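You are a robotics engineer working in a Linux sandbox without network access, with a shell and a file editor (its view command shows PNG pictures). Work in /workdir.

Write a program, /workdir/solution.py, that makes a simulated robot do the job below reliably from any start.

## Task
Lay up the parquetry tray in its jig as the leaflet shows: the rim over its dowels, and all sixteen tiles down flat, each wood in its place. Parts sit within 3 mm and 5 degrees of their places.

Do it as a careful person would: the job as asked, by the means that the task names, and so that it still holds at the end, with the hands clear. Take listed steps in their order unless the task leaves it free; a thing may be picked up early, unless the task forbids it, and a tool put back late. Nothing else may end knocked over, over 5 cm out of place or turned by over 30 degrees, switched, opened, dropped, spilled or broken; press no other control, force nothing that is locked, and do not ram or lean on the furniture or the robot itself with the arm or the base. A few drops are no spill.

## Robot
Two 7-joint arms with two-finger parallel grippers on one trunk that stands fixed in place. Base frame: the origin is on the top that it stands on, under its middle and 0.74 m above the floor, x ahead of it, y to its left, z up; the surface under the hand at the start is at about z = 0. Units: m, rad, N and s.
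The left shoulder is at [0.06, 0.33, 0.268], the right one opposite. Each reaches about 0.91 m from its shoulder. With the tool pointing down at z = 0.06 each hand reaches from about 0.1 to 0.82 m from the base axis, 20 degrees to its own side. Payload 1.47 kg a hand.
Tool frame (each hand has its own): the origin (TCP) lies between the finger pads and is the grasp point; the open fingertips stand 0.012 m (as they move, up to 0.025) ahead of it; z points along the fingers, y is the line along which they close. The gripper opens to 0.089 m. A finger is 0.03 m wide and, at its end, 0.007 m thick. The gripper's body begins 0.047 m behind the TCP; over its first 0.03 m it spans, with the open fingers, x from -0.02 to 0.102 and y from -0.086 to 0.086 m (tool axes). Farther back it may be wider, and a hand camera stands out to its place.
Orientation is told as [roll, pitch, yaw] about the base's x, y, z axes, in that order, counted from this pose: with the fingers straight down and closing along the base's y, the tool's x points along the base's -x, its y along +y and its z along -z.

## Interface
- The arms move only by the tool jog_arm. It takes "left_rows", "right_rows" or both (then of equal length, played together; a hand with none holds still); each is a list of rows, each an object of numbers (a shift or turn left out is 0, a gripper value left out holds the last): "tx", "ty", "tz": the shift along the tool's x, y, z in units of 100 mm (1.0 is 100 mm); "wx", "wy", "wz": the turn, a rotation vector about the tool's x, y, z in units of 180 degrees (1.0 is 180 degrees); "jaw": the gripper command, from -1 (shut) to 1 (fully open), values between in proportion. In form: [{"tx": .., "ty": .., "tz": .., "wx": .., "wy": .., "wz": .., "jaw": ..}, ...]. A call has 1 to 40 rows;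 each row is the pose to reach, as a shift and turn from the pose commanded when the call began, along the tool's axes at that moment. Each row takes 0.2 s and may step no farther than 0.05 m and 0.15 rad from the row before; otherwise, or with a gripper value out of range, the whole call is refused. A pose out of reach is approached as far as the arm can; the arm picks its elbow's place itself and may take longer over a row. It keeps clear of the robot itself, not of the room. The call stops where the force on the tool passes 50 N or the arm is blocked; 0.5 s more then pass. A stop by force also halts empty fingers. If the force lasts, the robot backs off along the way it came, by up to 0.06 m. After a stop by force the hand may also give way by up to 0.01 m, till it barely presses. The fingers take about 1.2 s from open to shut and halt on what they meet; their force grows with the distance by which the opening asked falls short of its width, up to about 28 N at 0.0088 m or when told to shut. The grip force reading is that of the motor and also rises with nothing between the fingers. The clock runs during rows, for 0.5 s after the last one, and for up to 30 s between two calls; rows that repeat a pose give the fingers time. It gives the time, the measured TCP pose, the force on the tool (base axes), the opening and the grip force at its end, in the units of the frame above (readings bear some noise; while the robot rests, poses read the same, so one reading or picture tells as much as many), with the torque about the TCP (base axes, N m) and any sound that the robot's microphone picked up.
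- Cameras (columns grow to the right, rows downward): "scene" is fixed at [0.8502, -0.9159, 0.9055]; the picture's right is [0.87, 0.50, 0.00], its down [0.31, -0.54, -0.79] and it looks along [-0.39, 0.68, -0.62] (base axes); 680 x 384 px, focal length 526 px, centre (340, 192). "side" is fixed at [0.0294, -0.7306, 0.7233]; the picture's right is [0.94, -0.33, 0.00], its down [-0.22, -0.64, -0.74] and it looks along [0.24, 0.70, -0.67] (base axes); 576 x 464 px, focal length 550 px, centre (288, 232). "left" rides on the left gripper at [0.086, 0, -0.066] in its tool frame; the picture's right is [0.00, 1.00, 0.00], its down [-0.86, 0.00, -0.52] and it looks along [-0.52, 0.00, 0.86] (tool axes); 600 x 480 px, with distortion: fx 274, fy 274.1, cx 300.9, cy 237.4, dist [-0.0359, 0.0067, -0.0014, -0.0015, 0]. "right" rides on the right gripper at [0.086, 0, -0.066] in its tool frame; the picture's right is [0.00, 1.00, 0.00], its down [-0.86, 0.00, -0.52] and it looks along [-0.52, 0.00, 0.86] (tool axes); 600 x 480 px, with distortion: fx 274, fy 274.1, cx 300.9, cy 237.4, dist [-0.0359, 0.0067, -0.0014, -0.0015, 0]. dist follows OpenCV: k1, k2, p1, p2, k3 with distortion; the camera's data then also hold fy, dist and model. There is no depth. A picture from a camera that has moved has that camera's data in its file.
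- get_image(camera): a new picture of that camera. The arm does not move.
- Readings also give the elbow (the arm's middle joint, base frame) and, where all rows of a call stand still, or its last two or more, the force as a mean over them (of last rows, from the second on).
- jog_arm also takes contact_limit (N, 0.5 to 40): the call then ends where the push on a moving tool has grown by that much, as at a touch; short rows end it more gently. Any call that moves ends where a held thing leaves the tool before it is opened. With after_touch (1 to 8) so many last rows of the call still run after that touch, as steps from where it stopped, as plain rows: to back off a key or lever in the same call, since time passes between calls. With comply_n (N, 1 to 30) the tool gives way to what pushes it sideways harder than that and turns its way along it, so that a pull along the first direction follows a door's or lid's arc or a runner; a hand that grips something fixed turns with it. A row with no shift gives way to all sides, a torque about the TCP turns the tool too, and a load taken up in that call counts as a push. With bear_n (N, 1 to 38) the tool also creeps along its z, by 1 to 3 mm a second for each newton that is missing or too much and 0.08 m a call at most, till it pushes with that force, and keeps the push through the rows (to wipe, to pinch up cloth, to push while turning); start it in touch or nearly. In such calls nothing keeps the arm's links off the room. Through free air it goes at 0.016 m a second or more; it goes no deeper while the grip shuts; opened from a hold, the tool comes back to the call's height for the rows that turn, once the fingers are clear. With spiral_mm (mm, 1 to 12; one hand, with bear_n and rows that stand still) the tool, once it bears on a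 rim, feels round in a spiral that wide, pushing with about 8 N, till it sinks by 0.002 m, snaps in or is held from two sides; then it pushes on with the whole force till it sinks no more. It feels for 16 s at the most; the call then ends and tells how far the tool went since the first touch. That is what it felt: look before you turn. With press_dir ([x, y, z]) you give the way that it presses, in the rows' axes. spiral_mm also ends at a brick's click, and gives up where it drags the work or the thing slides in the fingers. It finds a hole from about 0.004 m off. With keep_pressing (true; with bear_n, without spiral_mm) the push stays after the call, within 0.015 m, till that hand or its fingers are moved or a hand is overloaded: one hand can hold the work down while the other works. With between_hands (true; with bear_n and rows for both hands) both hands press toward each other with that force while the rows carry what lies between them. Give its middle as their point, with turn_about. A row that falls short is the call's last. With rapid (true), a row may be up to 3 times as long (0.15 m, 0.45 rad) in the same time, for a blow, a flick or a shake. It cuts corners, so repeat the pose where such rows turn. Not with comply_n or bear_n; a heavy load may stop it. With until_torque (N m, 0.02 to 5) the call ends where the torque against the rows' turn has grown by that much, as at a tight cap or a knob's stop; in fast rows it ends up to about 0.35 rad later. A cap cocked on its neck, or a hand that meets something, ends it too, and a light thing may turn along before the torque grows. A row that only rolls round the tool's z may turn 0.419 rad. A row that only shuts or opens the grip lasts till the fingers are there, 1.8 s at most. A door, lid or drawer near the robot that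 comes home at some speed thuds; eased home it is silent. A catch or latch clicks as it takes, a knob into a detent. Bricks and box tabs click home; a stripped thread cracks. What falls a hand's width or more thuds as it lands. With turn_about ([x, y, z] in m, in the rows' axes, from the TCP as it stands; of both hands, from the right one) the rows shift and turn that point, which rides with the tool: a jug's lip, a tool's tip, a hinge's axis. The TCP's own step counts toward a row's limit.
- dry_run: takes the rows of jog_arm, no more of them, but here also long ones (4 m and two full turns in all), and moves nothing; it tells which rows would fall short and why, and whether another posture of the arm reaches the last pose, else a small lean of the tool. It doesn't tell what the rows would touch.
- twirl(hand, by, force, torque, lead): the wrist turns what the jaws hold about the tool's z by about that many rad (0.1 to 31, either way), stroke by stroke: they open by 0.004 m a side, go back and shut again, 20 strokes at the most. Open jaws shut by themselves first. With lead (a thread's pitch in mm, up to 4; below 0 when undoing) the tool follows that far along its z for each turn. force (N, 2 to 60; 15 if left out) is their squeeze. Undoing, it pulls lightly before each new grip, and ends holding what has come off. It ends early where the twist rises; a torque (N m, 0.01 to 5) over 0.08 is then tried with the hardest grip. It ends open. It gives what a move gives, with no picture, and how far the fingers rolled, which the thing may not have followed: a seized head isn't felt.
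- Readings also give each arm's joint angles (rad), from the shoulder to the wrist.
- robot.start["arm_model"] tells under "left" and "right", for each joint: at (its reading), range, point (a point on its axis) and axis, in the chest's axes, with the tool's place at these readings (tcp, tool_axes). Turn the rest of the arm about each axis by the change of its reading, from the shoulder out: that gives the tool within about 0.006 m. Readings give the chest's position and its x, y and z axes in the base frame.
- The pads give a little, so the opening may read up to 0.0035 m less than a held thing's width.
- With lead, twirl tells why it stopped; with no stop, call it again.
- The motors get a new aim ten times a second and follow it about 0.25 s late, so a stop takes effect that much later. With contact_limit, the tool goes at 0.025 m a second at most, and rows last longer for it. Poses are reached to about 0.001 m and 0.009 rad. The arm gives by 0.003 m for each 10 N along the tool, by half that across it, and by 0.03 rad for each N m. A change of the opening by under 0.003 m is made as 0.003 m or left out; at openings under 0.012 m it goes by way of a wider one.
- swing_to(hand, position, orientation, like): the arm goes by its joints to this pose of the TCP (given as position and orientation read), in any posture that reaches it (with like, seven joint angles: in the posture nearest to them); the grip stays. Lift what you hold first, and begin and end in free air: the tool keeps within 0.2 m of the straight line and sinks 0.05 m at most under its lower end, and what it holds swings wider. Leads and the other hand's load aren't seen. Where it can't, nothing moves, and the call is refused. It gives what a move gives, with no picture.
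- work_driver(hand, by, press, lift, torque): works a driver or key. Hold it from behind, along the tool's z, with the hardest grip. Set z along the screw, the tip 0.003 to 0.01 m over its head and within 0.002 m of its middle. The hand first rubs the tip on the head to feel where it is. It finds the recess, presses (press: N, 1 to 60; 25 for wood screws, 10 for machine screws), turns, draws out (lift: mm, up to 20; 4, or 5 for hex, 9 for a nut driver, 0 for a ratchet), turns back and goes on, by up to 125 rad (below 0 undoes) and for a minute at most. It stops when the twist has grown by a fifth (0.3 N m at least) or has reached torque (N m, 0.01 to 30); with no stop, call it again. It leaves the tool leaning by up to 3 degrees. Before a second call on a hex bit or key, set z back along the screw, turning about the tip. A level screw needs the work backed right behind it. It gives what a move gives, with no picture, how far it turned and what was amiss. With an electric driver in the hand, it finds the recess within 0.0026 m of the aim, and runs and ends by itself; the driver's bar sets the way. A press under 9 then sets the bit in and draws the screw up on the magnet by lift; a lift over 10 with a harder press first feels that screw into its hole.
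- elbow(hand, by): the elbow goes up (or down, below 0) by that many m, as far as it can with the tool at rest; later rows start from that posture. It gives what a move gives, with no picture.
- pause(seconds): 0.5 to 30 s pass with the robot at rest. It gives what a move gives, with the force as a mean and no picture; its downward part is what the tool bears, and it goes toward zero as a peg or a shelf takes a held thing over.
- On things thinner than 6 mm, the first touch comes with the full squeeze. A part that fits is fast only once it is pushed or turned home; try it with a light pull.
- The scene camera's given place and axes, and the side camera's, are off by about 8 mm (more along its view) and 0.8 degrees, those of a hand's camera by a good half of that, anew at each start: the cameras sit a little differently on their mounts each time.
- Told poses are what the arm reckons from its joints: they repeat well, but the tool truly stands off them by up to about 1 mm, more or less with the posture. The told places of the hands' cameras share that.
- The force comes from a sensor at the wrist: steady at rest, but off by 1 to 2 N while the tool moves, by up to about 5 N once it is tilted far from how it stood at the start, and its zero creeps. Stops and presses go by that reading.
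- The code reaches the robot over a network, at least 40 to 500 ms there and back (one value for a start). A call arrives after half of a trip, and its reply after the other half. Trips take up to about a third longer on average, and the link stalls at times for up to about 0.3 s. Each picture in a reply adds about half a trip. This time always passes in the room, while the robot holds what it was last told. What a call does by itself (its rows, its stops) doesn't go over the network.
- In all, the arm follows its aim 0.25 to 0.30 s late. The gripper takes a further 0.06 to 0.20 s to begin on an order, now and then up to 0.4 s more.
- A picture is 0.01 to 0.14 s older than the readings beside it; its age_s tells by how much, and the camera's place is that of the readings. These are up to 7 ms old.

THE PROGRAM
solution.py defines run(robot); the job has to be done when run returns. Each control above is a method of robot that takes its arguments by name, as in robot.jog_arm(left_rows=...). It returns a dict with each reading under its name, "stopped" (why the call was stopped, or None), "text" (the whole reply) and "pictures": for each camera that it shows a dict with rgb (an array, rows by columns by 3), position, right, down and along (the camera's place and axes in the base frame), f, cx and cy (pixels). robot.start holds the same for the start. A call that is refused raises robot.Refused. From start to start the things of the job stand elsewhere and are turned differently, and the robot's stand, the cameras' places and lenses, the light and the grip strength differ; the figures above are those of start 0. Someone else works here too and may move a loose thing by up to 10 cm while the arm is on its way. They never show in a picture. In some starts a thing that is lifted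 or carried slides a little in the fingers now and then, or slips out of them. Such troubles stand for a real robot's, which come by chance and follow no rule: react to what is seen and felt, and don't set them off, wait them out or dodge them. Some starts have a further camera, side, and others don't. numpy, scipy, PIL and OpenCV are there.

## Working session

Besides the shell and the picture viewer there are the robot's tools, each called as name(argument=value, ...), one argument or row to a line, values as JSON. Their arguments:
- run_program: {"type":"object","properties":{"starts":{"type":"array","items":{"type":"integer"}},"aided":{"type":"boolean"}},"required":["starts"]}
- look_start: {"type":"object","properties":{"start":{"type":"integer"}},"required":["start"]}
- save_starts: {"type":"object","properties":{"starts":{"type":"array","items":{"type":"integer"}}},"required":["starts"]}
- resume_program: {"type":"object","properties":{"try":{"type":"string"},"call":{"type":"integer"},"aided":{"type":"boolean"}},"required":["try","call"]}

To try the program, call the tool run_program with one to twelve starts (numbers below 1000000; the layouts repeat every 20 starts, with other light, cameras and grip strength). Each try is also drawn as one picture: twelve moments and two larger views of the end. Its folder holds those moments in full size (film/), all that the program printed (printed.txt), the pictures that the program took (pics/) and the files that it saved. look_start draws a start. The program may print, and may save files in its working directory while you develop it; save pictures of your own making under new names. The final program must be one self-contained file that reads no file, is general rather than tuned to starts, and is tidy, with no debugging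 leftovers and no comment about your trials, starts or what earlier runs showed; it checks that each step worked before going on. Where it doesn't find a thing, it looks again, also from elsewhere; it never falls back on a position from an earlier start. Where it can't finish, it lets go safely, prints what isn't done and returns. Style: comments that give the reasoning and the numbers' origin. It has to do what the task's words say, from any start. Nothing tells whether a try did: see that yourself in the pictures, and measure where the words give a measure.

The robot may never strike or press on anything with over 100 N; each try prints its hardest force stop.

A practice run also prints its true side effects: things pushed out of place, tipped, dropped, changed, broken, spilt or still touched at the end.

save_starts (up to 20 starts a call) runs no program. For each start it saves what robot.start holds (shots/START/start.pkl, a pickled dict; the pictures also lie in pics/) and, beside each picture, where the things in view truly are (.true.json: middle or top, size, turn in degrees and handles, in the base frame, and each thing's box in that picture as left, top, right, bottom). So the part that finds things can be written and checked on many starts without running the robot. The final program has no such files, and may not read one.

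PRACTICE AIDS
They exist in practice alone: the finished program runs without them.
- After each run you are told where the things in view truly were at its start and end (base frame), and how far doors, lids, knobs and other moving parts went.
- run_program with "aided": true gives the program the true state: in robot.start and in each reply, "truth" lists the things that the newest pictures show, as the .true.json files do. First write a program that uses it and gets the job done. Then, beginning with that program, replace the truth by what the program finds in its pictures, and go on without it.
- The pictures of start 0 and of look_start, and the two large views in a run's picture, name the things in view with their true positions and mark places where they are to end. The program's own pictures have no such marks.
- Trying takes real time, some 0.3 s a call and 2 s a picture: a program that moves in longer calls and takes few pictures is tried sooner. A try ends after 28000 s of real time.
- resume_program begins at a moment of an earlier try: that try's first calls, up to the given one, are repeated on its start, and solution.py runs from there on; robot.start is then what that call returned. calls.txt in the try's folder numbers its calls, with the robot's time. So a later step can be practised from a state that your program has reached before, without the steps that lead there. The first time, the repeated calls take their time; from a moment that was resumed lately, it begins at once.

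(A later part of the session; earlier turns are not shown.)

```bash
cd /workdir && cat src/c_vision.py
```

```text
# -------------------------------------------------------------------------------- vision

# The hand camera as the task gives it, in the tool frame; calibration corrects it.
ALONG = unit(np.array([-0.5176, 0, 0.8556]))
MOUNT = frame((0.086, 0, -0.066), np.array([(0, 1, 0), np.cross(ALONG, (0, 1, 0)), ALONG]).T)
HAND_ROW = 415      # below this row of a picture the gripper's body and links begin
EDGE_STEP = 4       # the least change of colour per pixel that counts as an edge
# A wood's red, green and blue in a picture over those of the table, in logarithms. The rim and
# the tray's floor both count as oak.
WOODS = {'maple': (0.6, 0.385, 0.15), 'cherry': (0.41, -0.22, -0.79),
         'walnut': (-0.215, -0.655, -0.985), 'oak': (0.49, 0.135, -0.33)}
# By how much light and shade alter the brightness, the red over green and the red over blue.
WOOD_SPREAD = (0.2, 0.035, 0.07)
CLIPPED = 245       # a colour's value from which on it may truly be any amount higher


def tip_ahead(gap):
    """How far the fingertips stand ahead of the TCP: they swing on links as they open."""
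    return MM * np.interp(gap / MM, (0, 22.4, 44.5, 58.1, 75, 88.7),
                          (24.2, 25.2, 23.6, 21.4, 17, 12))


def finger_prisms(gap):
    """What the fingers and their links hide, in the tool frame."""
    tip = tip_ahead(gap)
    return [Prism(box(-0.016, 0.016, side * gap / 2, side * (gap / 2 + thick)),
                  tip - far, tip - near + 2 * MM)
            for side in (1, -1)
            for thick, near, far in ((0.008, 0, 0.024), (0.016, 0.016, 0.05), (0.05, 0.04, 0.07))]


class View:
    """A picture of a hand camera, with the tool's pose at that moment."""

    def __init__(self, picture, arm):
        self.arm, self.tool, self.fingers = arm, arm.pose, finger_prisms(arm.gap)
        self.image = cv2.GaussianBlur(picture['rgb'].astype(np.float32), (0, 0), 0.7)
        self.focal = np.array([picture['f'], picture.get('fy', picture['f'])])
        self.centre = np.array([picture['cx'], picture['cy']])
        self.distortion = picture.get('dist', np.zeros(5))

    @property
    def camera(self):
        return self.tool @ self.arm.mount

    def project(self, points):
        points = apply(inverse(self.camera), points)
        depth = np.maximum(points[..., 2], 1 * MM)
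        x, y = np.clip(points[..., 0] / depth, -2, 2), np.clip(points[..., 1] / depth, -2, 2)
        k1, k2, p1, p2, k3 = self.distortion
        r = x * x + y * y
        scale = 1 + r * (k1 + r * (k2 + r * k3))
        return self.centre + self.focal * np.stack(
            [x * scale + 2 * p1 * x * y + p2 * (r + 2 * x * x),
             y * scale + 2 * p2 * x * y + p1 * (r + 2 * y * y)], -1)

    def sample(self, pixels):
        """The colours at an (n, m, 2) array of pixels."""
        return cv2.remap(self.image, pixels.astype(np.float32), None, cv2.INTER_LINEAR,
                         borderMode=cv2.BORDER_REPLICATE)

    def shows(self, points, others=()):
        """Which points lie in the picture, hidden by neither the fingers nor other parts."""
        pixels = self.project(points)
        shown = ((pixels > 5) & (pixels < (self.image.shape[1] - 5, HAND_ROW))).all(1)
        in_tool = apply(inverse(self.tool), points)
        for finger in self.fingers:
            shown &= ~finger.hides(self.arm.mount[:3, 3], in_tool, 1.5 * MM)
        for other in others:
            shown &= ~other.hides(self.camera[:3, 3], points)
        return shown

    def edge_errors(self, part, others, window, play=0.0):
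        """Compare the part's edges with the picture's, looking `window` pixels to each side.
        A crease counts as met within `play`: from close by, its chamfer shows as a band.

        Returns the edge points, the change of their errors per metre that they move, the
        errors in pixels, and their weights (zero where the picture has no edge)."""
        points, tangents, weights = part.edge_points(self.camera[:3, 3], 3.5 / self.focal[0])
        shown = self.shows(points, [other for other in others if other is not part])
        points, tangents, weights = points[shown], tangents[shown], weights[shown]
        if not len(points):
            return points, points, weights, weights
        pixels = self.project(points)
        slopes = (self.project(points[:, None] + 1e-4 * np.eye(3)) - pixels[:, None]) / 1e-4
        along = unit((slopes * tangents[:, :, None]).sum(1))
        across = np.c_[-along[:, 1], along[:, 0]]
        offsets = np.arange(-window - 1, window + 1.1, 0.5)
        lines = pixels[:, None] + offsets[:, None] * across[:, None]
        colours = sum(self.sample(lines + k * along[:, None]) for k in (-1, 0, 1)) / 3
        steps = np.linalg.norm(colours[:, 2:] - colours[:, :-2], axis=2)
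        before, step, after, offsets = steps[:, :-2], steps[:, 1:-1], steps[:, 2:], offsets[2:-2]
        # Of the peaks, a strong and near one is the likeliest; a parabola gives its middle.
        merit = np.sqrt(step) * np.exp(-0.5 * (offsets / window) ** 2)
        merit *= (step > before) & (step >= after) & (step > EDGE_STEP)
        best = np.arange(len(points)), merit.argmax(1)
        bend = np.minimum(before - 2 * step + after, -1e-6)[best]
        found = offsets[best[1]] + 0.25 * np.clip((before - after)[best] / bend, -1, 1)
        slopes = (slopes * across[:, None]).sum(2)
        band = play * (weights < 1) * np.linalg.norm(slopes, axis=1)
        weights = weights * np.minimum(step[best] / 15, 1) * (merit[best] > 0)
        slopes[abs(found) < band] = 0
        return points, slopes, np.clip(found, -band, band) - found, weights

    def off_colour(self, colours, wood):
        """By how many spreads colours differ from a wood's. Where a bright picture clips a
        channel, that is taken to fit in with the blue, which is the last to clip."""
        logs = np.log((colours + 4) / (self.arm.table + 4)) - WOODS[wood]
        blue = np.where(colours > CLIPPED, np.maximum(logs, 0), logs)[..., 2:]
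        logs = np.where(colours > CLIPPED, np.maximum(logs, blue), logs)
        look = np.concatenate([logs.mean(-1, keepdims=True), logs[..., :1] - logs[..., 1:]], -1)
        return np.linalg.norm(look / WOOD_SPREAD, axis=-1)

    def woods_of(self, tile, others):
        """The wood whose colour a tile's upper face has, then any that comes about as near;
        none if the face is hidden or like no wood."""
        spots = np.vstack([circle((0, 0), radius * MM) * (1.5, 1) for radius in (5, 10, 14)])
        spots = apply(tile.pose, np.c_[spots, np.full(len(spots), TILE_HEIGHT)])
        spots = spots[self.shows(spots, [other for other in others if other is not tile])]
        if len(spots) < 9:
            return []
        colour = np.median(self.sample(self.project(spots)[None])[0], 0)
        ranks = sorted((self.off_colour(colour, wood), wood) for wood in WOODS)
        return [wood for off, wood in ranks if off < min(ranks[0][0] + 1, 7)]


def twist_slopes(pose, points, slopes):
    """How edge errors change as the points shift and turn with the given frame."""
    slopes = slopes @ pose[:3, :3]
    return np.c_[slopes, np.cross(apply(inverse(pose), points), slopes)]


def robust_step(jacobian, errors, weights, value, spread, window):
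    """One Gauss-Newton step that discounts stray edges and trusts zero within `spread`."""
    prior, step = np.asarray(spread, float) ** -2, np.zeros(len(value))
    for _ in range(6):
        trust = 2 * weights / (1 + ((errors + jacobian @ step) / (0.45 * window)) ** 2) ** 2
        step = -np.linalg.solve(jacobian.T @ (trust[:, None] * jacobian) + np.diag(prior),
                                jacobian.T @ (trust * errors) + prior * value)
    return step


def matched(errors, weights):
    """The share of the expected edge points that the picture bears out."""
    return np.sum((weights > 0) & (abs(errors) < 1.2)) / max(len(errors), 12)


FIXED = 1e-6
LYING = (0.01, 0.01, FIXED, FIXED, FIXED, 0.2)      # a part can only shift and turn on its base
FALLEN = (0.005, 0.005, 0.005, 0.2, 0.2, 0.2)


def fit(part, views, others, spread=LYING, windows=(7, 5, 4, 3, 2, 2), about=None, play=0.0):
    """Move a part till its edges lie on those of the pictures; return how well they do.
    `spread` is how far it may shift and turn, in the frame `about` (else in its own)."""
    about = part.pose if about is None else about
    relative, twist = inverse(about) @ part.pose, np.zeros(6)
    for window in windows:
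        points, slopes, errors, weights = map(np.concatenate, zip(
            *(view.edge_errors(part, others, window, play) for view in views)))
        twist += robust_step(twist_slopes(about @ nudge(twist), points, slopes), errors, weights,
                             twist, spread, window)
        part.pose = about @ nudge(twist) @ relative
    return matched(errors, weights)


def best_fit(part, starts, views, others, **options):
    """Fit a part from each of several starts, given in its own frame, and keep the best."""
    fits = []
    for part.pose in [part.pose @ start for start in starts]:
        fits.append((fit(part, views, others, **options), part.pose))
    quality, part.pose = max(fits, key=lambda result: result[0])
    return quality


def fit_in_tray(part, views, tray, rings=0):
    """A neighbour's edge lies within a few pixels of a laid part's own, and may catch the fit.
    While the match is poor, the search goes on outward by so many rings of 5 mm."""
    home, windows = part.pose, (4, 3, 2, 2)
    starts = [flat()] + [flat(*spot) for spot in circle((0, 0), 2 * MM, 6)]
    best = best_fit(part, starts, views, tray, windows=windows), part.pose
    for ring in range(1, rings + 1):
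        if best[0] < 0.8:
            starts = [flat(*spot, yaw=turn * DEG) for turn in (-8, 0, 8)
                      for spot in circle((0, 0), ring * 5 * MM, 6 * ring)]
            part.pose = home
            quality = best_fit(part, starts, views, tray, windows=(6,) + windows)
            if quality > best[0] + 0.1:
                best = quality, part.pose
    part.pose = best[1]
    return best[0]


def calibrate(arm, jig, views):
    """Find the camera's true mount, and the jig's pose, from views taken all round it.

    The spreads follow the task's figures: a camera sits up to about 10 mm and 0.8 degrees
    off its given place, and a told pose is off by a few tenths of a millimetre. The error
    is largest along the view, so the search starts from five places along it."""
    spread = np.r_[[5 * MM] * 2, 10 * MM, [15e-3] * 3, LYING,
                   ([0.3 * MM] * 3 + [1e-3] * 3) * len(views)]
    start, told, results = jig.pose, [view.tool for view in views], []

    def assume(value):
        arm.mount, jig.pose = MOUNT @ nudge(value[:6]), start @ nudge(value[6:12])
        for view, pose, error in zip(views, told, value[12:].reshape(-1, 6)):
            view.tool = pose @ nudge(error)
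    for along in np.arange(-2, 3) * 7 * MM:
        value = np.r_[0, 0, along, np.zeros(len(spread) - 3)]
        for window in (14, 12, 10, 8, 6, 5, 3, 2, 2):
            assume(value)
            blocks = []
            for i, view in enumerate(views):
                points, slopes, errors, weights = view.edge_errors(jig, (), window)
                jacobian = np.zeros((len(points), len(value)))
                jacobian[:, :6] = -twist_slopes(view.camera, points, slopes)
                jacobian[:, 6:12] = twist_slopes(jig.pose, points, slopes)
                jacobian[:, 12 + 6 * i:18 + 6 * i] = -twist_slopes(view.tool, points, slopes)
                blocks.append((jacobian, errors, weights))
            jacobian, errors, weights = map(np.concatenate, zip(*blocks))
            value += robust_step(jacobian, errors, weights, value, spread, window)
        results.append((matched(errors, weights), value))
    log('  starts', [round(quality, 2) for quality, _ in results])
    quality, value = max(results, key=lambda result: result[0])
    assume(value)
    return quality


# A plan of the table, as far as the arms reach: rows run along x, columns along y.
CELL = 2.5 * MM
CORNER = np.array([-0.15, -1.0])
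GRID = np.stack(np.meshgrid(CORNER[0] + CELL * np.arange(380), CORNER[1] + CELL * np.arange(800),
                            [0.0], indexing='ij'), -1)[:, :, 0]


def blueness(colours):
    return np.log((colours[..., 2] + 8) / (colours[..., 0] + 8))


def table_colour(views):
    """The table is blue, and fills most of what the survey sees within 0.35 m."""
    colours = []
    for view in views:
        points = GRID[::4, ::4].reshape(-1, 3)
        points = points[np.linalg.norm(points[:, :2] - view.camera[:2, 3], axis=1) < 0.35]
        colours.append(view.sample(view.project(points[view.shows(points)])[None])[0])
    colours = np.vstack(colours)
    return np.median(colours[blueness(colours) > np.median(blueness(colours))], 0)


def footprints(view, height):
    """The plan as one view has it: 1 where something of that height stands, -1 on bare
    table, 0 where it can't tell.

    A thing stands on a cell only if the cell's whole column is seen against something that
    isn't table. That takes the slanting view out of the things' outlines."""
    covered = blueness(view.image) < 0.5 * blueness(view.arm.table) - 0.04
    signs = np.where(covered, 1, -1).astype(np.float32)
    signs[HAND_ROW:] = 0
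    for finger in view.fingers:
        pixels = view.project(apply(view.tool, np.vstack([finger.start, finger.end])))
        hull = cv2.convexHull(pixels.astype(np.int32))
        cv2.fillConvexPoly(signs, hull, 0)
        cv2.polylines(signs, [hull], True, 0, 9)
    plan = np.zeros(GRID.shape[:2], np.float32)
    # Farther off than 55 degrees from straight down, things hide too much of each other.
    near = np.linalg.norm(GRID[..., :2] - view.camera[:2, 3], axis=-1) < 1.43 * view.camera[2, 3]
    rows, columns = np.flatnonzero(near.any(1)), np.flatnonzero(near.any(0))
    window = np.s_[rows[0]:rows[-1] + 1, columns[0]:columns[-1] + 1]
    plan[window] = near[window] * np.min([
        cv2.remap(signs, view.project(GRID[window] + z * UP).astype(np.float32), None,
                  cv2.INTER_LINEAR) for z in (1 * MM, height / 2, height - 1 * MM)], 0)
    return plan


def merged_plan(views, height):
    plans = [footprints(view, height) for view in views]
    return sum(plans) / np.maximum(sum(plan != 0 for plan in plans), 1)


def paint(outlines, pose, grow=0.0, shape=GRID.shape[:2], corner=CORNER):
    """A mask of the outlines at that pose, on cells counted from `corner`."""
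    mask = np.zeros(shape, np.uint8)
    for outline in outlines:
        points = np.asarray(outline) @ pose[:2, :2].T + pose[:2, 3]
        cells = np.round(16 * (points - corner)[:, ::-1] / CELL).astype(np.int32)
        cv2.fillConvexPoly(mask, cells, 1, shift=4)
    return cv2.distanceTransform(1 - mask, cv2.DIST_L2, 3) <= grow / CELL


def search(plan, outlines, yaws, least, ignored=()):
    """Poses, best first, where the outlines are covered and a band of table lies round them.
    A perfect match scores 1; half of the band covered, or of the outlines bare, scores 0.5."""
    half = int(max(np.linalg.norm(outline, axis=1).max() for outline in outlines) / CELL) + 5
    shape, corner = (2 * half + 1,) * 2, -half * CELL
    x, y, width, height = cv2.boundingRect((plan > 0).astype(np.uint8))
    if not width:
        return []
    x, y = max(x - 8, 0), max(y - 8, 0)
    plan = plan[y:y + height + 16, x:x + width + 16]
    best, best_yaw = np.full(plan.shape, -1.0), np.zeros(plan.shape)
    for yaw in yaws:
        turn = flat(yaw=yaw)
        inside = paint(outlines, turn, 0, shape, corner)
        band = paint(outlines, turn, 8 * MM, shape, corner) & ~inside
        band &= ~paint(ignored, turn, 4 * MM, shape, corner)
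        kernel = (inside / inside.sum() - band / band.sum()).astype(np.float32) / 2
        score = cv2.filter2D(plan, -1, kernel, borderType=cv2.BORDER_CONSTANT)
        best_yaw[score > best], best = yaw, np.maximum(score, best)
    found = []
    while best.max() > least:
        row, column = np.unravel_index(best.argmax(), best.shape)
        place = CORNER + CELL * np.array([row + y, column + x])
        found.append((best[row, column], flat(*place, yaw=best_yaw[row, column])))
        cv2.circle(best, (int(column), int(row)), int(0.035 / CELL), -1, -1)
    return found


def lookup(image, pixels):
    """An image's values at the nearest pixels; beyond its edge, those of the edge."""
    columns, rows = np.moveaxis(np.round(pixels).astype(int), -1, 0)
    return image[np.clip(rows, 0, image.shape[0] - 1), np.clip(columns, 0, image.shape[1] - 1)]


class StraySearch:
    """Finds a part that has fallen, however it came to lie. Random poses are set down on what
    is known to be there, and those that agree best with the pictures are improved."""

    RANDOM = np.random.default_rng(0)

    def __init__(self, lost, views, others):
        self.lost, self.views, self.others = lost, views, others
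        self.middle = lost.body().mean(0)
        self.face_a, self.face_b = (np.vstack([getattr(prism, name) for prism in lost.prisms])
                                    for name in ('face_a', 'face_b'))
        # Things are drawn 3 mm smaller, so that a part lying against one isn't lifted onto it.
        self.ground = np.zeros(GRID.shape[:2])
        for other in others:
            for prism in other.prisms if other.tilt < 4 * DEG else ():
                mask = cv2.erode(paint([prism.outline], other.pose).astype(np.uint8), None)
                self.ground = np.maximum(self.ground, mask * (other.pose[2, 3] + prism.top))
        self.wood, self.field = [], []
        for view in views:
            inside = np.zeros(view.image.shape[:2], bool)
            inside[1:HAND_ROW, 1:-1] = True
            offs = {wood: view.off_colour(view.image, wood) for wood in WOODS}
            wood = np.clip(2 - offs[lost.wood] / 3, 0, 1)
            wood *= np.clip(2 + np.min(list(offs.values()), 0) - offs[lost.wood], 0, 1)
            self.wood.append(np.where(inside, wood, 0.3))
            # An edge as a complex number with twice its angle, so that both flanks add up.
            dx, dy = (cv2.Sobel(view.image, -1, *order) / 4 for order in ((1, 0), (0, 1)))
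            field = ((dx + 1j * dy) ** 2).sum(2)
            field *= inside / (abs(field) + (2.5 * EDGE_STEP) ** 2)
            # The upper edges of what is known to be there are no evidence.
            known = np.zeros(field.shape, np.uint8)
            for other in others:
                for prism in other.prisms if other.kind != 'leaflet' else ():
                    top = np.c_[prism.outline, np.full(len(prism.outline), prism.top)]
                    pixels = view.project(apply(other.pose, top))
                    cv2.polylines(known, [np.round(pixels).astype(np.int32)], True, 1, 6)
            self.field.append(field * (1 - known))

    def placed(self, points, poses):
        return points @ np.swapaxes(poses[:, :3, :3], 1, 2) + poses[:, None, :3, 3]

    def poses(self, spots, turns):
        """The poses with the part's middle over these spots, turned so and set down."""
        poses = np.tile(np.eye(4), (len(spots), 1, 1))
        poses[:, :3, :3] = turns.as_matrix()
        poses[:, :2, 3] = spots - turns.apply(self.middle)[:, :2]
        skin = self.placed(self.lost.skin, poses)
        under = lookup(self.ground, (skin[..., 1::-1] - CORNER[::-1]) / CELL)
        poses[:, 2, 3] = (under - skin[..., 2]).max(1)
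        return poses

    def colour(self, poses):
        points = self.placed(self.lost.body(), poses)
        return np.mean([lookup(wood, view.project(points)).mean(1)
                        for view, wood in zip(self.views, self.wood)], 0)

    def scores(self, poses, blur):
        edges = self.lost.edges
        points, total, length = self.placed(edges.reshape(-1, 3), poses), 0, 1e-9
        for view, field in zip(self.views, self.field):
            field = blur * (cv2.GaussianBlur(field.real, (0, 0), blur)
                            + 1j * cv2.GaussianBlur(field.imag, (0, 0), blur))
            eyes = ((view.camera[:3, 3] - poses[:, :3, 3])[:, None] @ poses[:, :3, :3])
            sight = eyes - edges[:, 0]
            shown = np.maximum((sight * self.face_a).sum(2), (sight * self.face_b).sum(2)) > 0
            pixels = view.project(points).reshape(len(poses), -1, 4, 2)
            span = (pixels[:, :, -1] - pixels[:, :, 0]) @ (1, 1j) + 1e-9
            weight = shown * np.sqrt(abs(span))
            agreement = -(lookup(field, pixels).mean(2) * (abs(span) / span) ** 2).real
            total, length = total + (weight * agreement).sum(1), length + weight.sum(1)
        return total / length + 0.4 * self.colour(poses)

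    def guesses(self, centre, count):
        """Spots within 0.15 m of the centre, and turns. Half lie level. Tiles spin as they
        fall; the long parts mostly keep their heading, but a rail may roll onto any face."""
        random, kind = self.RANDOM, self.lost.kind
        spots = centre[:2, 3] + random.uniform(-0.15, 0.15, (count, 2))
        spins = np.pi if kind == 'tile' else random.choice((0.5, 0.5, 0.5, np.pi), count)
        yaws = random.normal(yaw_of(self.lost.pose), spins, count)
        rolls = random.integers(4 if kind == 'rail' else 1, size=count) * np.pi / 2
        tilts = random.choice((0, 0, 0, 0.15, 0.3, 0.7), (count, 1)) * (1, 1, 0)
        tilts *= random.normal(size=(count, 3)) * (1 if kind == 'tile' else 0.4)
        return spots, (Rotation.from_rotvec(tilts)
                       * Rotation.from_euler('ZX', np.c_[yaws, rolls]))

    def improved(self, poses, blur, shift, turn, tries=24):
        """Each pose, or the best of some random changes to it; and the scores."""
        count = len(poses)
        sizes = self.RANDOM.normal(size=(count, tries, 5)) * self.RANDOM.random((count, tries, 1))
        sizes[:, 0] = 0
        sizes, poses = sizes.reshape(-1, 5), np.repeat(poses, tries, 0)
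        poses = self.poses(self.placed(self.middle[None], poses)[:, 0, :2] + shift * sizes[:, :2],
                           Rotation.from_rotvec(turn * sizes[:, 2:])
                           * Rotation.from_matrix(poses[:, :3, :3]))
        scores = self.scores(poses, blur).reshape(count, tries)
        return poses[np.arange(count) * tries + scores.argmax(1)], scores.max(1)

    def find(self, centre, likely, misses):
        """The part as it lies now, or None. The `likely` poses are tried in any case. Where a
        hand has missed it before, more evidence is asked for."""
        poses, turn = [], 0.3 if self.lost.kind == 'tile' else 0.12
        for _ in range(16):
            guesses = self.poses(*self.guesses(centre, 20000))
            guesses = guesses[np.argsort(-self.colour(guesses))[:5000]]
            poses.extend(guesses[np.argsort(-self.scores(guesses, 4))[:30]])
        poses = np.array(poses)
        for blur, keep in ((4, 400), (3, 300), (3, 200), (2, 150), (2, 150), (1.5, 150)):
            poses, scores = self.improved(poses, blur, 2 * MM * blur, turn * blur / 4)
            poses = poses[np.argsort(-scores)[:keep]]
        # The best few of each cluster are fitted to the edges.
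        starts, found = [], []
        for pose in poses:
            if len(starts) < 15 and sum(apart(pose, start) < 15 * MM for start in starts) < 4:
                starts.append(pose)
        for start in starts + list(likely):
            part = Part(self.lost.kind, start, self.lost.wood)
            quality = fit(part, self.views, self.others, FALLEN, (4, 3, 2, 2))
            colour = self.colour(part.pose[None])[0]
            solid = np.vstack([part.skin] + [part.body() * (1, 1, level) for level in (0, 1, 2)])
            room = clearance(apply(part.pose, solid), self.others)
            log('  stray', part.pose[:3, 3] / MM, yaw_of(part.pose) / DEG, part.tilt / DEG, quality, colour, room / MM)
            least = 0.55 + 0.12 * sum(apart(part.pose, miss) < 10 * MM for miss in misses)
            if min(quality, colour) > least and room > -3.5 * MM:
                found.append((-quality - colour / 2, part))
        return self.righted(cheapest(found)[1]) if found else None

    def righted(self, part):
        """A part looks the same turned over. Of the two poses, take that with the top upward,
        or for a rail on its side that with the heading that it had."""
        if (part.pose[:3, 0] @ self.lost.pose[:3, 0] if part.on_its_side else part.pose[2, 2]) < 0:
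            over = (np.pi, 0, 0) if part.kind == 'end' else (0, np.pi, 0)
            part.pose = part.pose @ nudge([0, 0, HEIGHT[part.kind], *over])
        return part
```

```bash
cd /workdir && cat src/d_arm.py
```

```text
# ------------------------------------------------------------------------------ the arms

FULL_GAP = 88.7 * MM
DOWN = np.diag([1.0, -1.0, -1.0])       # the tool pointing down, its camera toward +x
TRAVEL_Z = 0.095    # TCP height at which a held part clears the rim and dowels by 20 mm
TOUCH = 4.0         # N: well above the sensor's 1 to 2 N of error in motion
CLEAR_Z = 0.06      # nothing that the hand carries goes lower while it travels
# Near 180 degrees of twist the last joint reaches its end and the arm contorts.
TWIST_LIMIT = 145 * DEG
# How near to its shoulder's axis the wrist comes, with the elbow at its end, by its height;
# and how far. It lies behind the TCP, so a leaning hand gets nearer than an upright one.
WRIST_HEIGHTS, NEAREST, FARTHEST, WRIST_BEHIND = (0.19, 0.26), (0.226, 0.184), 0.71, 0.22
# The robot keeps each hand this far from the axes of its own arm's base and of the post
# between the arms, and this far from that of the other arm's base.
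OWN_BASE, OTHER_BASE = 0.085, 0.175

# A part in the fingers: the tool's pose on it and its width between them, and the pose and
# the opening with which it can be put down again.
Hold = collections.namedtuple('Hold', 'part grip width spot opening')


class Trouble(Exception):
    """A step did not work out; it may be tried again from a fresh look."""


@functools.lru_cache
def hand_points(gap):
    """Points on the lower surfaces of the fingers, their links, the body and the camera."""
    tip, half = tip_ahead(gap), gap / 2
    # A finger ends in a plate 7 mm thick; 7.7 mm behind its tip a block makes it 13 mm.
    layers = [(0.015, half, tip), (0.015, half + 0.0035, tip), (0.015, half + 0.007, tip),
              (0.012, half + 0.013, tip - 0.0077), (0.016, half + 0.03, tip - 0.035)]
    points = [(x, side * y, z) for width, y, z in layers for side in (1, -1)
              for x in np.linspace(-width, width, 7)]
    points += [(x, y, -0.047) for x in (-0.02, 0, 0.02)
               for y in np.linspace(-half - 0.045, half + 0.045, 9)]
    points += [(x, y, -0.047) for x in np.linspace(0.04, 0.102, 5) for y in (-0.03, 0, 0.03)]
    return np.array(points)


def tool_over(spot, heading, lean, gap):
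    """The tool's pose with its fingertips over a spot, their lowest corner at the spot's height.
    It leans about the line along which it closes, so that the pads stay upright. Then only
    their low corners bear, about 10 mm from their middle; those are put over the spot."""
    back = 10 * MM * np.clip(lean / (17 * DEG), -1, 1)
    return (flat(*spot, heading) @ nudge([-back, 0, 15 * MM * abs(np.sin(lean)), 0, lean, 0])
            @ frame((0, 0, tip_ahead(gap)), DOWN))


def width_across(part, grip):
    """A rail on its side is held between its top and its underside."""
    return HEIGHT[part.kind] if abs(grip[2, 1]) > 0.7 else WIDTH[part.kind]


def hover(pose, height=TRAVEL_Z):
    return shifted(pose, z=max(height - pose[2, 3], 0))


class Arm:
    def __init__(self, robot, name):
        self.robot, self.name = robot, name
        self.side = 1 if name == 'left' else -1
        self.shoulder, self.other_shoulder = (
            np.add(robot.start['arm_model'][side]['point'][0], robot.start['chest position'])[:2]
            for side in ('left', 'right')[::self.side])
        self.mount, self.table, self.held, self.parked = MOUNT, None, None, False
        self.failed = []    # poses at which something went wrong; others are then preferred
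        self.read(robot.start)
        self.aim, self.readings, self.arrived, self.touched = self.pose, 1, True, False

    def call(self, control, **arguments):
        try:
            return getattr(self.robot, control)(**arguments)
        except self.robot.Refused as refusal:
            raise Trouble(str(refusal)) from refusal

    def read(self, reply):
        turn = Rotation.from_euler('xyz', reply[self.name + '_orientation']).as_matrix()
        self.pose = frame(reply[self.name + '_position'], turn @ np.diag([-1.0, 1.0, -1.0]))
        self.gap = reply[self.name + '_finger_gap']
        self.joints = reply[self.name + '_joint angles']
        self.force = np.array(reply[self.name + '_ft_force'])
        if self.held:
            self.held.part.pose = self.pose @ inverse(self.held.grip)

    def look(self):
        return View(self.call('get_image', camera=self.name)['pictures'][self.name], self)

    def extent(self):
        """Points on the hand and on what it holds, in the tool frame. A long part that slides
        and tips in the fingers hangs some 15 mm lower."""
        points = [hand_points(FULL_GAP)]
        if self.held:
            load = apply(inverse(self.held.grip), self.held.part.corners)
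            points += [load, load + (0, 0, 15 * MM * (self.held.part.kind != 'tile'))]
        return np.vstack(points)

    # Poses are planned round the shoulder, where they part into what each joint does:
    # (bearing, radius, height, sideways tilt, lean of the wrist outward, twist).

    def polar(self, pose):
        x, y = pose[:2, 3] - self.shoulder
        bearing = np.arctan2(y, x)
        turn = Rotation.from_matrix(flat(yaw=-bearing)[:3, :3] @ pose[:3, :3] @ DOWN)
        return np.r_[bearing, np.hypot(x, y), pose[2, 3], turn.as_euler('XYZ')]

    def at(self, bearing, radius, height, tilt=0.0, lean=0.0, twist=0.0):
        turn = Rotation.from_euler('XYZ', (tilt, lean, twist)).as_matrix() @ DOWN
        return flat(*self.shoulder, yaw=bearing) @ frame((radius, 0, height), turn)

    def effort(self, pose, gap=0.05):
        """How awkward a pose is for this arm: 0 if easy, infinite if beyond it."""
        wrist = pose[:3, 3] - WRIST_BEHIND * pose[:3, 2]
        x, y = wrist[:2] - self.shoulder
        radius, twist = np.hypot(x, y), wrap(yaw_of(pose) - np.arctan2(y, x))
        folding = radius - np.interp(wrist[2], WRIST_HEIGHTS, NEAREST)
        if abs(twist) > TWIST_LIMIT or folding < 0 or radius > FARTHEST:
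            return np.inf
        hand = apply(pose, hand_points(gap))[:, :2]
        own = np.linalg.norm([hand, hand - self.shoulder], axis=2).min() - OWN_BASE
        hand = np.array([pose[:3, 3], apply(pose, MOUNT[:3, 3]), wrist])[:, :2]
        other = np.linalg.norm(hand - self.other_shoulder, axis=1).min() - OTHER_BASE
        if min(own, other) < 0:
            return np.inf
        failures = sum(unlike(hover(pose, 1), hover(failed, 1)) < 8 * MM for failed in self.failed
                       if apart(pose, failed) < 8 * MM)
        return ((twist / TWIST_LIMIT) ** 4 + ((radius - 0.42) / 0.25) ** 4 + 6 * failures
                + (max(0.045 - folding, 0) + max(0.07 - other, 0) + 8 * max(0.01 - own, 0)) / 0.02)

    def arc(self, start, end, radius=None):
        """Steps from one pose to another round the shoulder, by way of `radius` if given."""
        corners = [self.polar(start), self.polar(end)]
        if radius:
            corners[1:1] = [np.r_[corner[0], min(corner[1], radius), corner[2:]]
                            for corner in corners]
        poses = []
        for a, b in zip(corners, corners[1:]):
            bearing, out, up, tilt, lean, twist = b - a
            shift = np.linalg.norm((bearing * max(a[1], b[1]), out, up))
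            turn = np.linalg.norm((bearing + twist, abs(tilt) + abs(lean)))
            count = int(np.ceil(max(shift / 0.045, turn / 0.135, abs(twist) / 0.2)))
            poses += [self.at(*(a + (b - a) * (i + 1) / count)) for i in range(count)]
        return poses or [end]

    def rows(self, poses, gap=None):
        rows, turn = [], np.zeros(3)
        for pose in poses:
            shift, short = np.split(twist_of(inverse(self.aim) @ pose), 2)
            # Past half a circle, a rotation vector has to go on growing instead of flipping over.
            turn = min((short + laps * 2 * np.pi * unit(short) for laps in (0, -1, 1)),
                       key=lambda vector: np.linalg.norm(vector - turn))
            values = np.r_[shift / 0.1, turn / np.pi].tolist()
            rows.append(dict(zip(('tx', 'ty', 'tz', 'wx', 'wy', 'wz'), values)))
            if gap is not None:
                rows[-1]['jaw'] = float(np.clip(2 * gap / FULL_GAP - 1, -1, 1))
        return {self.name + '_rows': rows}

    def jog(self, poses, gap=None, **options):
        """Play the poses in one call; return why it was stopped, if it was.

        Rows count from the pose last commanded, which isn't told, and the joints settle up to
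        1 mm off it. So `aim` keeps to the pose asked for, and drifts only slowly toward the
        readings. A touch or a press leaves it as far along as the tool got; any other stop
        starts it afresh."""
        self.parked = False
        if 'bear_n' in options:
            options['press_dir'] = (-self.aim[2, :3]).tolist()
        reply = self.call('jog_arm', **self.rows(poses, gap), **options)
        self.read(reply)
        asked, stopped = poses[-1], reply['stopped']
        self.touched = bool(stopped) and "row's line" in stopped
        if self.touched or 'bear_n' in options:
            way = unit(asked[:3, 3] - self.aim[:3, 3]) if self.touched else UP
            asked = shifted(asked, *(way * (way @ (self.pose[:3, 3] - asked[:3, 3]))))
        miss = twist_of(inverse(asked) @ self.pose)
        self.arrived = np.linalg.norm(miss[:3]) < 2.5 * MM and np.linalg.norm(miss[3:]) < 0.03
        if (stopped and not self.touched) or not self.arrived or 'spiral_mm' in options:
            self.aim, self.readings = self.pose, 1
        elif options:
            self.aim = asked
        else:
            self.readings = min(self.readings + 1, 7)
            self.aim = asked @ nudge(miss / self.readings)
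        if self.held and (self.gap < self.held.width - 6 * MM or 'left the tool' in str(stopped)):
            self.held = None
            raise Trouble('it slipped out of the fingers')
        if 'contact_limit' in options and not (stopped or self.arrived):
            # Something gave way slowly enough not to stop the call, yet held the hand back.
            self.touched = 'out of reach' not in reply['text']
        return stopped

    def give_up_at(self, pose, why):
        self.failed.append(pose)
        raise Trouble(why or f'the {self.name} arm fell short')

    def follow(self, poses, gap=None):
        """Go through free air. A call holds 40 rows, and turns of under half a circle."""
        while poses:
            turns = [np.linalg.norm(twist_of(inverse(self.aim) @ pose)[3:]) for pose in poses[:40]]
            count = next((i for i, turn in enumerate(turns) if turn > 2.9), len(turns))
            stopped = self.jog(poses[:count], gap)
            if not stopped and not self.arrived:
                self.raise_elbow()
                stopped = self.jog(self.line(poses[count - 1]), gap)
            if stopped or not self.arrived:
                self.give_up_at(poses[-1], stopped)
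            poses = poses[count:]

    def line(self, end, step=0.04, start=None):
        start = self.aim if start is None else start
        way = twist_of(inverse(start) @ end)
        count = int(max(np.linalg.norm(way[:3]) / step, np.linalg.norm(way[3:]) / 0.13)) + 1
        return [start @ nudge(way * (i + 1) / count) for i in range(count)]

    def feel(self, end, limit=TOUCH, step=0.04):
        """Go slowly to a pose; return whether the hand touched something on the way."""
        stopped = self.jog(self.line(end, step), contact_limit=limit)
        if not self.touched and (stopped or not self.arrived):
            self.give_up_at(end, stopped)
        return self.touched

    def reach_in(self, end):
        """Go the last of the way to a pose among things, where nothing is to be met."""
        if self.feel(end):
            self.give_up_at(end, 'the hand met something on its way down')

    def set_gap(self, gap):
        self.jog([self.aim], gap)

    def take(self, part, grip, spot):
        """Shut the fingers on a part, and tell whether they hold it. Asked for 10 mm under its
        width, they squeeze with all their force."""
        width, opening = width_across(part, grip), self.gap
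        self.set_gap(width - 10 * MM if part.kind == 'tile' else 0)
        log('gripped', self.gap / MM, self.force)
        if width - 4.5 * MM < self.gap < width + 2 * MM:
            self.held = Hold(part, grip, width, spot, opening)
        else:
            self.set_gap(opening)
        return self.held is not None

    def let_go(self, opening):
        self.held = None
        self.set_gap(opening)

    def rise(self, height=TRAVEL_Z):
        """The steps straight up to that height; the first is short, to part gently."""
        if self.aim[2, 3] > height - 2 * MM:
            return []
        first = shifted(self.aim, z=min(6 * MM, height - self.aim[2, 3]))
        return [first] + self.line(shifted(self.aim, z=height - self.aim[2, 3]), start=first)

    def raise_elbow(self):
        """Moves by the tool let the elbow wander sideways, which the third joint shows."""
        if abs(self.joints[2]) > 0.45:
            self.read(self.call('elbow', hand=self.name, by=0.4))
            self.aim, self.readings = self.pose, 1

    def swing_home(self):
        """Go by the joints to the arm's own side, into a posture with the elbow straight up."""
        home = self.home()
        turn = Rotation.from_matrix(home[:3, :3] @ np.diag([-1.0, 1.0, -1.0])).as_euler('xyz')
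        self.read(self.call('swing_to', hand=self.name, position=home[:3, 3].tolist(),
                            orientation=turn.tolist(), like=[-np.pi / 2, -0.3, 0, 2, 0, 1.4, 0]))
        self.aim, self.readings, self.parked = self.pose, 1, True

    def home(self):
        return self.at(self.side * np.pi / 2, 0.42, 0.33)
```

```bash
cd /workdir && cat src/e_scene.py
```

```text
# ------------------------------------------------------------------------- what is where

class Scene:
    def __init__(self):
        self.jig = self.leaflet = None
        self.loose = []     # the parts that lie about, as last seen
        self.laid = []      # the places that are filled
        self.misses = []    # the poses at which a hand did not find the part that it came for
        self.bare = np.zeros(GRID.shape[:2], bool)      # where the table was last seen free

    def tray(self):
        """The parts laid so far, in the base frame."""
        return [Part(place.kind, self.jig.pose @ place.pose, place.wood) for place in self.laid]

    def things(self, but=None):
        parts = [self.jig, self.leaflet] + self.tray() + self.loose
        return [part for part in parts if part is not None and part is not but]

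    def like(self, model):
        """The loose parts of the same kind and wood as a part or a place."""
        return [part for part in self.loose if (part.kind, part.wood) == (model.kind, model.wood)]

    def short_of(self, model):
        return len(self.like(model)) < sum((place.kind, place.wood) == (model.kind, model.wood)
                                           for place in PLACES if place not in self.laid)

    def forget(self, part):
        self.loose = [other for other in self.loose if other is not part]

    def find_jig(self, plan):
        found = search(plan, SHAPES['jig'][0].outline[None], np.arange(-90, 90, 2) * DEG, 0.55)
        if not found:
            raise Trouble('the jig is not to be seen')
        self.jig = Part('jig', found[0][1])

    def find_leaflet(self, plan, margin):
        """The leaflet stands behind the jig; it is taken as nearer than seen, by the margin."""
        yaws = yaw_of(self.jig.pose) + np.arange(-40, 41) * DEG
        behind = box(0.025, 0.05, -0.3, 0.3)
        found = [pose for _, pose in search(plan, [LEAFLET_STRIP], yaws, 0.55, [behind])
                 if 0.17 < apply(inverse(self.jig.pose), pose[:3, 3])[0] < 0.45]
        if found:
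            self.leaflet = Part('leaflet', found[0] @ flat(-margin) @ ON_ITS_SIDE)

    def clear_of_leaflet(self, points):
        return self.leaflet is None or self.leaflet.distance(points) > 0

    def spot_parts(self, view, plans):
        """The parts that a picture shows lying flat on the table."""
        matches = []
        for kind, yaws, ignored in (('end', np.arange(0, 360, 4), [HANDLE]),
                                    ('rail', np.arange(0, 180, 3), []),
                                    ('tile', np.arange(0, 180, 6), [])):
            if any(place.kind == kind and place not in self.laid for place in PLACES):
                outlines = [prism.outline for prism in SHAPES[kind]]
                matches += [(score, Part(kind, pose, 'oak')) for score, pose in
                            search(plans[HEIGHT[kind]], outlines, yaws * DEG, 0.62, ignored)]
        strays, parts = [part for part in self.loose if part.astray], []
        for score, part in sorted(matches, key=lambda match: -match[0]):
            part.score = score
            if not any(overlap(part, other) for other in strays + parts):
                parts.append(part)
        others, seen = [self.jig] + self.tray() + strays + parts, []
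        for part in parts:
            # The outline hardly tells which way a rail's mitres face, nor just where it ends
            # if another lies in line with it; its edges do.
            starts = [flat(along * MM, yaw=turn) for along in (0, 8, -8, 16, -16)
                      for turn in (0, np.pi)] if part.kind == 'rail' else [flat()]
            quality = best_fit(part, starts, [view], others)
            part.range = np.linalg.norm(view.camera[:3, 3] - part.pose[:3, 3])
            if part.kind == 'tile':
                part.wood = next((wood for wood in view.woods_of(part, others) if wood in GRAIN), None)
            log("  look", part.wood, part.kind, part.pose[:2, 3] / MM, yaw_of(part.pose) / DEG, part.score, quality)
            if quality > 0.72 and part.wood:
                seen.append(part)
        return seen

    def note(self, view):
        """Bring the list of parts that lie flat on the table up to date with a picture."""
        jig = paint(self.jig.outlines[:1], self.jig.pose, 3 * MM)
        plans = {height: footprints(view, height) * ~jig for height in set(HEIGHT.values())}
        known = abs(plans[TILE_HEIGHT]) > 0.5
        self.bare[known] = plans[TILE_HEIGHT][known] < 0
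        seen = self.spot_parts(view, plans)
        for old in [part for part in self.loose if not part.astray]:
            twin = next((part for part in seen if part.kind == old.kind and overlap(part, old)),
                        None)
            if twin:
                seen.remove(twin)
                if twin.range < old.range or apart(twin.pose, old.pose) > 8 * MM:
                    vars(old).update(vars(twin))
            elif np.mean(plans[HEIGHT[old.kind]][paint(old.outlines, old.pose)] < -0.5) > 0.35:
                self.forget(old)
        for part in seen:
            rivals = [old for old in self.loose if overlap(part, old)]
            if all(part.score > old.score for old in rivals):
                self.loose = [old for old in self.loose if old not in rivals] + [part]

    def free_spots(self, part):
        """Poses on the bare table that leave the fingers 22 mm of room round the part."""
        bare = self.bare.copy()
        for other in self.loose:
            bare &= ~paint(other.outlines, other.pose)
        room = cv2.distanceTransform(bare.astype(np.uint8), cv2.DIST_L2, 3) * CELL
        points = np.vstack([part.corners, part.body((0, 0.3, 0.7))])
        spots = []
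        for x, y, _ in GRID[::16, ::16][room[::16, ::16] > 0.04]:
            for yaw in np.arange(0, 360, 45) * DEG if 0.15 < x < 0.6 else ():
                pose = flat(x, y, 0, yaw)
                if lookup(room, (apply(pose, points)[:, 1::-1] - CORNER[::-1]) / CELL).min() > 0.022:
                    spots.append(pose)
        return spots


# ------------------------------------------------------------------------------ planning

APPROACH_ROOM = 14 * MM     # how much wider than a part the fingers open to go round it,
TIGHT_ROOM = 6 * MM         # at the least, where other things stand near,
RELEASE_ROOM = 4 * MM       # and to let a tile go in the tray
FINGER = 7 * MM             # a fingertip's thickness
# How high over a part's lower face the fingertips hold it. A tile is held by its upper 6 mm, so
# that it can sink between its neighbours till the fingertips are 2.5 mm over them.
TIPS, DEEP_TIPS = 8 * MM, 2.5 * MM
RELEASE_HEIGHT = TILE_HEIGHT + 2.5 * MM - TIPS
LEANS = np.arange(-35, 36, 5) * DEG
# Two hands hold a rail this far to each side of its middle, so that their bodies pass.
HANDOVER_ALONG = 55 * MM


def grips_of(kind, leans=(0,), tips=TIPS):
    """(cost, tool pose on the part) for each way to hold it across two parallel faces."""
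    if kind == 'tile':
        spots = [(abs(along) / 0.01, along * np.cos(side), along * np.sin(side), side)
                 for side in (30 * DEG, -30 * DEG) for along in MM * np.array([0, 11, -11])]
    elif kind == 'rail':
        spots = [(abs(along) / 0.02, along, 0, 0) for along in MM * np.array([0, 25, -25, 55, -55])]
    else:
        spots = [(0, *leg_point(side, 62 * MM, RIM_WIDTH / 2), side * 120 * DEG)
                 for side in (1, -1)]
    return [(cost + 3 * abs(lean), tool_over((x, y, tips), heading + flip, lean, WIDTH[kind]))
            for (cost, x, y, heading), flip, lean in itertools.product(spots, (0, np.pi), leans)]


def moving_grips(part):
    """The grips on a part that is only to be moved. The hand may lean for that, and hold it low
    down, which takes it nearer to the arm's own base, or high up, to clear the jig's board."""
    if part.on_its_side:
        side = np.sign(part.pose[2, 1])
        lying = nudge([0, -side * RIM_WIDTH / 2, RIM_HEIGHT / 2, -side * np.pi / 2, 0, 0])
        return [(6 * abs(lean), lying @ tool_over((along, 0, DEEP_TIPS), flip, lean, RIM_HEIGHT))
                for along, flip, lean in itertools.product((HANDOVER_ALONG, -HANDOVER_ALONG),
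                                                           (0, np.pi), LEANS[3:-3:2])]
    ways = [(LEANS, DEEP_TIPS), (LEANS[4:-4], TIPS)]
    if part.kind != 'tile':
        ways.append(((0,), BOARD_TOP + 3.5 * MM))
    return [(cost + rank, grip) for rank, way in enumerate(ways)
            for cost, grip in grips_of(part.kind, *way)]


def pushers(spot, normal):
    """(cost, tool pose) for each way to set the outside of the shut fingers against a face,
    given a spot on its upper edge. Their tips reach 5.5 mm down; higher up they are thicker."""
    along = np.cross(UP, normal)
    spot, heading = spot + FINGER * normal - 5.5 * MM * UP, np.arctan2(along[1], along[0])
    return [(abs(aside) / 0.006 + 8 * abs(lean),
             tool_over(spot + aside * along, heading + flip, lean, 0))
            for aside, flip, lean in itertools.product(MM * np.array([0, 6, -6, 12, -12]),
                                                       (0, np.pi), LEANS[1::3])]


class Planner:
    """Chooses arms, grips and poses. A plan is (cost, arm, part, grip, the part's goal)."""

    def __init__(self, scene, arms):
        self.scene, self.arms = scene, arms
        self.favourite = None   # the part last looked at closely, which is not lightly given up
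        self.dragged_from = []  # the poses to which a part is not to be slid back

    def entries(self, place, leans):
        """(cost, grip, the part's pose) for each way to lower a part into its place."""
        height, turns = (RELEASE_HEIGHT, (0, np.pi)) if place.kind == 'tile' else (0, (0,))
        walls = [part for part in self.scene.things()
                 if part.kind != 'tile' and part not in self.scene.loose]
        hand, found = hand_points(WIDTH[place.kind] + RELEASE_ROOM), []
        for (cost, grip), turn in itertools.product(grips_of(place.kind, leans), turns):
            poses = [self.scene.jig.pose @ shifted(pose, z=height) @ flat(yaw=turn)
                     for pose in (place.entry, place.release)]
            if all(clearance(apply(pose @ grip, hand), walls) > 1 * MM for pose in poses):
                found.append((cost, grip, poses[0]))
        return found

    def way_in(self, place):
        """(place, entries) for the way in that suits the arms best. For a place near an arm's
        base, a tile is let go farther out, where the floor is free; else the hand has to lean."""
        ways, options = [(0, place)], []
        for extra in (12 * MM, 24 * MM, 36 * MM) if place.gaps else ():
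            way = place.from_afar(extra)
            tile = Part('tile', self.scene.jig.pose @ shifted(way.entry, z=2 * MM))
            if clearance(apply(tile.pose, tile.skin), self.scene.tray()) > 2 * MM:
                ways.append((0.5 + extra / 0.03, way))
        for (penalty, leans), (longer, way) in itertools.product(
                ((0, (0,)), (2, LEANS[abs(LEANS) < 32 * DEG])), ways):
            entries = self.entries(way, leans)
            effort = min((cost + arm.effort(goal @ grip) for cost, grip, goal in entries
                          for arm in self.arms), default=np.inf)
            options.append((effort + penalty + longer, way, entries))
            if options[0][0] < 2.5:
                break
        if not cheapest(options):
            raise Trouble('its place is out of reach')
        return cheapest(options)[1:]

    def opening(self, part, grip):
        """The fingers' opening to go round a part with, and the room then left outside them.
        Near other things, the room is shared between their inner and outer faces."""
        others, extra = self.scene.things(but=part), APPROACH_ROOM
        for _ in range(2):
            gap = round(width_across(part, grip) + extra, 4)
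            fingers = apply(part.pose @ grip, hand_points(gap))
            room = clearance(fingers, others) if fingers[:, 2].min() > 1.5 * MM else 0
            if room > extra / 2:
                break
            extra = max(room + extra / 2, TIGHT_ROOM)
        return gap, room

    def reaching(self, arm, part, grip, limit=6):
        """How awkward it is for an arm to get to a part and hold it that way. The limit rules
        out the poses at which an arm has failed, and those at the very edge of its reach."""
        effort = arm.effort(part.pose @ grip, width_across(part, grip) + APPROACH_ROOM)
        return effort + 0.5 * arm.parked + (part is not self.favourite) if effort < limit else np.inf

    def crowding(self, arm, part, grip, goal=None):
        """How cramped the hand is there; infinite where it has no room."""
        room = self.opening(part, grip)[1]
        return max(6 * MM - room, 0) / (2 * MM) if room > 1 * MM else np.inf

    def direct(self, parts, entries):
        """A plan to lay one of the parts with a single grip."""
        ends = [(cost + arm.effort(goal @ grip), arm, grip, goal)
                for arm in self.arms for cost, grip, goal in entries]
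        return cheapest([(cost + self.reaching(arm, part, grip, 3), arm, part, grip, goal)
                         for cost, arm, grip, goal in ends if cost < np.inf for part in parts],
                        self.crowding)

    def waysides(self, part, entries):
        """(cost, pose) for free spots from which the part could be laid, the best 300."""
        ends = sorted(((cost + arm.effort(goal @ grip), arm, grip)
                       for arm in self.arms for cost, grip, goal in entries),
                      key=lambda end: end[0])[:4]
        spots = [(min(cost + arm.effort(spot @ grip) for cost, arm, grip in ends)
                  + 3 * apart(spot, part.pose), spot) for spot in self.scene.free_spots(part)]
        return sorted(spots, key=lambda spot: spot[0])[:300]

    def wayside_for(self, arm, part, grip, spots):
        """The best of those spots for this grip, as (cost, pose)."""
        hand, others = hand_points(WIDTH[part.kind] + APPROACH_ROOM), self.scene.things(but=part)

        def effort(spot):
            effort = arm.effort(spot @ grip)
            room = clearance(apply(spot @ grip, hand), others) if effort < np.inf else 0
            return effort if room > 4 * MM else np.inf
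        return cheapest(spots, effort) or (np.inf, None)

    def pickups(self, parts):
        """(cost, arm, part, grip) for each way to take up one of the parts and move it."""
        grips = moving_grips(parts[0])
        return [(cost + self.reaching(arm, part, grip), arm, part, grip)
                for arm in self.arms for part in parts for cost, grip in grips]

    def detour(self, parts, spots):
        """A plan to move one of the parts to a free spot."""
        def onward(arm, part, grip):
            crowding = self.crowding(arm, part, grip)
            if crowding == np.inf:
                return crowding
            return crowding + self.wayside_for(arm, part, grip, spots)[0] - spots[0][0]
        plan = cheapest(self.pickups(parts), onward)
        return plan and (*plan, self.wayside_for(*plan[1:], spots)[1])

    def handover(self, rail):
        """A plan to hold a rail that lies on its side up to the other hand, and that hand's grip.
        The rail is rolled by 45 degrees, so that each hand comes from its own side."""
        rolled, options = nudge([0, 0, 0, np.sign(rail.pose[2, 1]) * np.pi / 4, 0, 0]), []
        for (cost, giver, _, give), flip, heading in itertools.product(
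                self.pickups([rail]), (0, np.pi), np.arange(0, 360, 20) * DEG):
            taker, meeting = self.arms[giver is self.arms[0]], flat(0.32, 0, 0.14, heading) @ rolled
            take = tool_over((-np.sign(give[0, 3]) * HANDOVER_ALONG, 0, TIPS), flip, 0, RIM_WIDTH)
            outward = -giver.side * (meeting @ give)[1, 2]
            if outward > 0.4:
                effort = giver.effort(meeting @ give) + taker.effort(meeting @ take)
                options.append((cost + effort - 5 * outward, giver, rail, give, meeting, take))
        return cheapest(options, lambda giver, rail, give, *_: self.crowding(giver, rail, give))

    def stroke(self, part, poses, way):
        """(cost, arm, pose): the best of the (cost, pose) from which the shut fingers can go
        that way, meeting nothing but the part."""
        others = self.scene.things(but=part)

        def hindrance(arm, pose):
            points = np.vstack([apply(shifted(pose, *(share * way)), hand_points(0))
                                for share in (0, 0.5, 1)])
            return 0 if clearance(points, others) > 1 * MM else np.inf
        return cheapest([(cost + max(arm.effort(pose, 0), arm.effort(shifted(pose, *way), 0))
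                          + 2 * arm.parked + abs(wrap(yaw_of(pose) - yaw_of(arm.aim))) / 2,
                          arm, pose) for cost, pose in poses for arm in self.arms], hindrance)

    def push(self, tile, way):
        """A stroke that moves a tile that way, starting 3 mm behind it."""
        poses = []
        for normal in tile.prisms[0].normals[:4] @ tile.pose[:3, :3].T:
            facing = -normal @ unit(way)
            if facing > 0.45:
                # Pushed on the line through its middle, the tile doesn't turn.
                spot = tile.pose[:3, 3] - unit(way) * (TILE_WIDTH / 2 + 3 * MM) / facing
                poses += [(cost + 3 * (1 - facing), pose)
                          for cost, pose in pushers(spot + TILE_HEIGHT * UP, normal)]
        return self.stroke(tile, poses, way + 3 * MM * unit(way))

    def snug(self, part, prism):
        """A stroke against the middle of one of the rim's outer faces, and its way."""
        normal = part.pose[:3, :3] @ prism.normals[0]
        spot = apply(part.pose, np.r_[prism.outline[:2].mean(0), prism.top]) + 4 * MM * normal
        return self.stroke(part, pushers(spot, normal), -2 * MM * normal), -2 * MM * normal

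    def touch(self, part, way=np.zeros(3)):
        """A stroke with the shut fingertips on top of a part."""
        spot = apply(part.pose, part.body((0,))[0])
        spot[2] = min(spot[2] + HEIGHT[part.kind] / 2 / max(part.pose[2, 2], 0.1),
                      apply(part.pose, part.corners)[:, 2].max() + part.prisms[0].rounding)
        return self.stroke(part, [
            (3 * lean + out / 0.01, tool_over(apply(flat(*spot, heading), (out, 0, 0)), heading, lean, 0))
            for heading, lean, out in itertools.product(np.arange(0, 360, 15) * DEG,
                                                        LEANS[LEANS >= 0], (0, 8 * MM))], way)

    def drag(self, parts):
        """(cost, part, way): where to slide a part that no grip gets at, by 50 mm: to where one
        does, or else away from the arms' bases and from other things, and toward the jig."""
        options = []
        for part, (x, y) in itertools.product(parts, circle((0, 0), 0.05)):
            way, others = np.array([x, y, 0]), self.scene.things(but=part)
            low = apply(part.pose, np.vstack([part.skin, part.body((0.5, 0.9))])) + 3 * MM * UP
            high = np.c_[low[:, :2], np.full(len(low), low[:, 2].max() - 5 * MM)]
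            cramped = sum(max(8 * MM - clearance(high + share * way, others), 0) / (6 * MM)
                          + (clearance(low + share * way, others) < -2 * MM)
                          for share in (0.3, 0.6, 1))
            end = shifted(part.pose, *way)
            base = min(np.linalg.norm(end[:2, 3] - arm.shoulder) for arm in self.arms)
            returns = sum(apart(end, before) < 0.02 for before in self.dragged_from)
            options.append((cramped + max(0.2 - base, 0) / 0.01 + 4 * returns
                            + 10 * apart(end, self.scene.jig.pose), part, way))

        def prospect(part, way):
            stroke, start = self.touch(part, way), part.pose
            part.pose = shifted(start, *way)
            pickup = stroke and cheapest(self.pickups([part]), self.crowding)
            part.pose = start
            return stroke[0] + (min(pickup[0] / 2, 4) if pickup else 6) if stroke else np.inf
        return cheapest(options, prospect)
```

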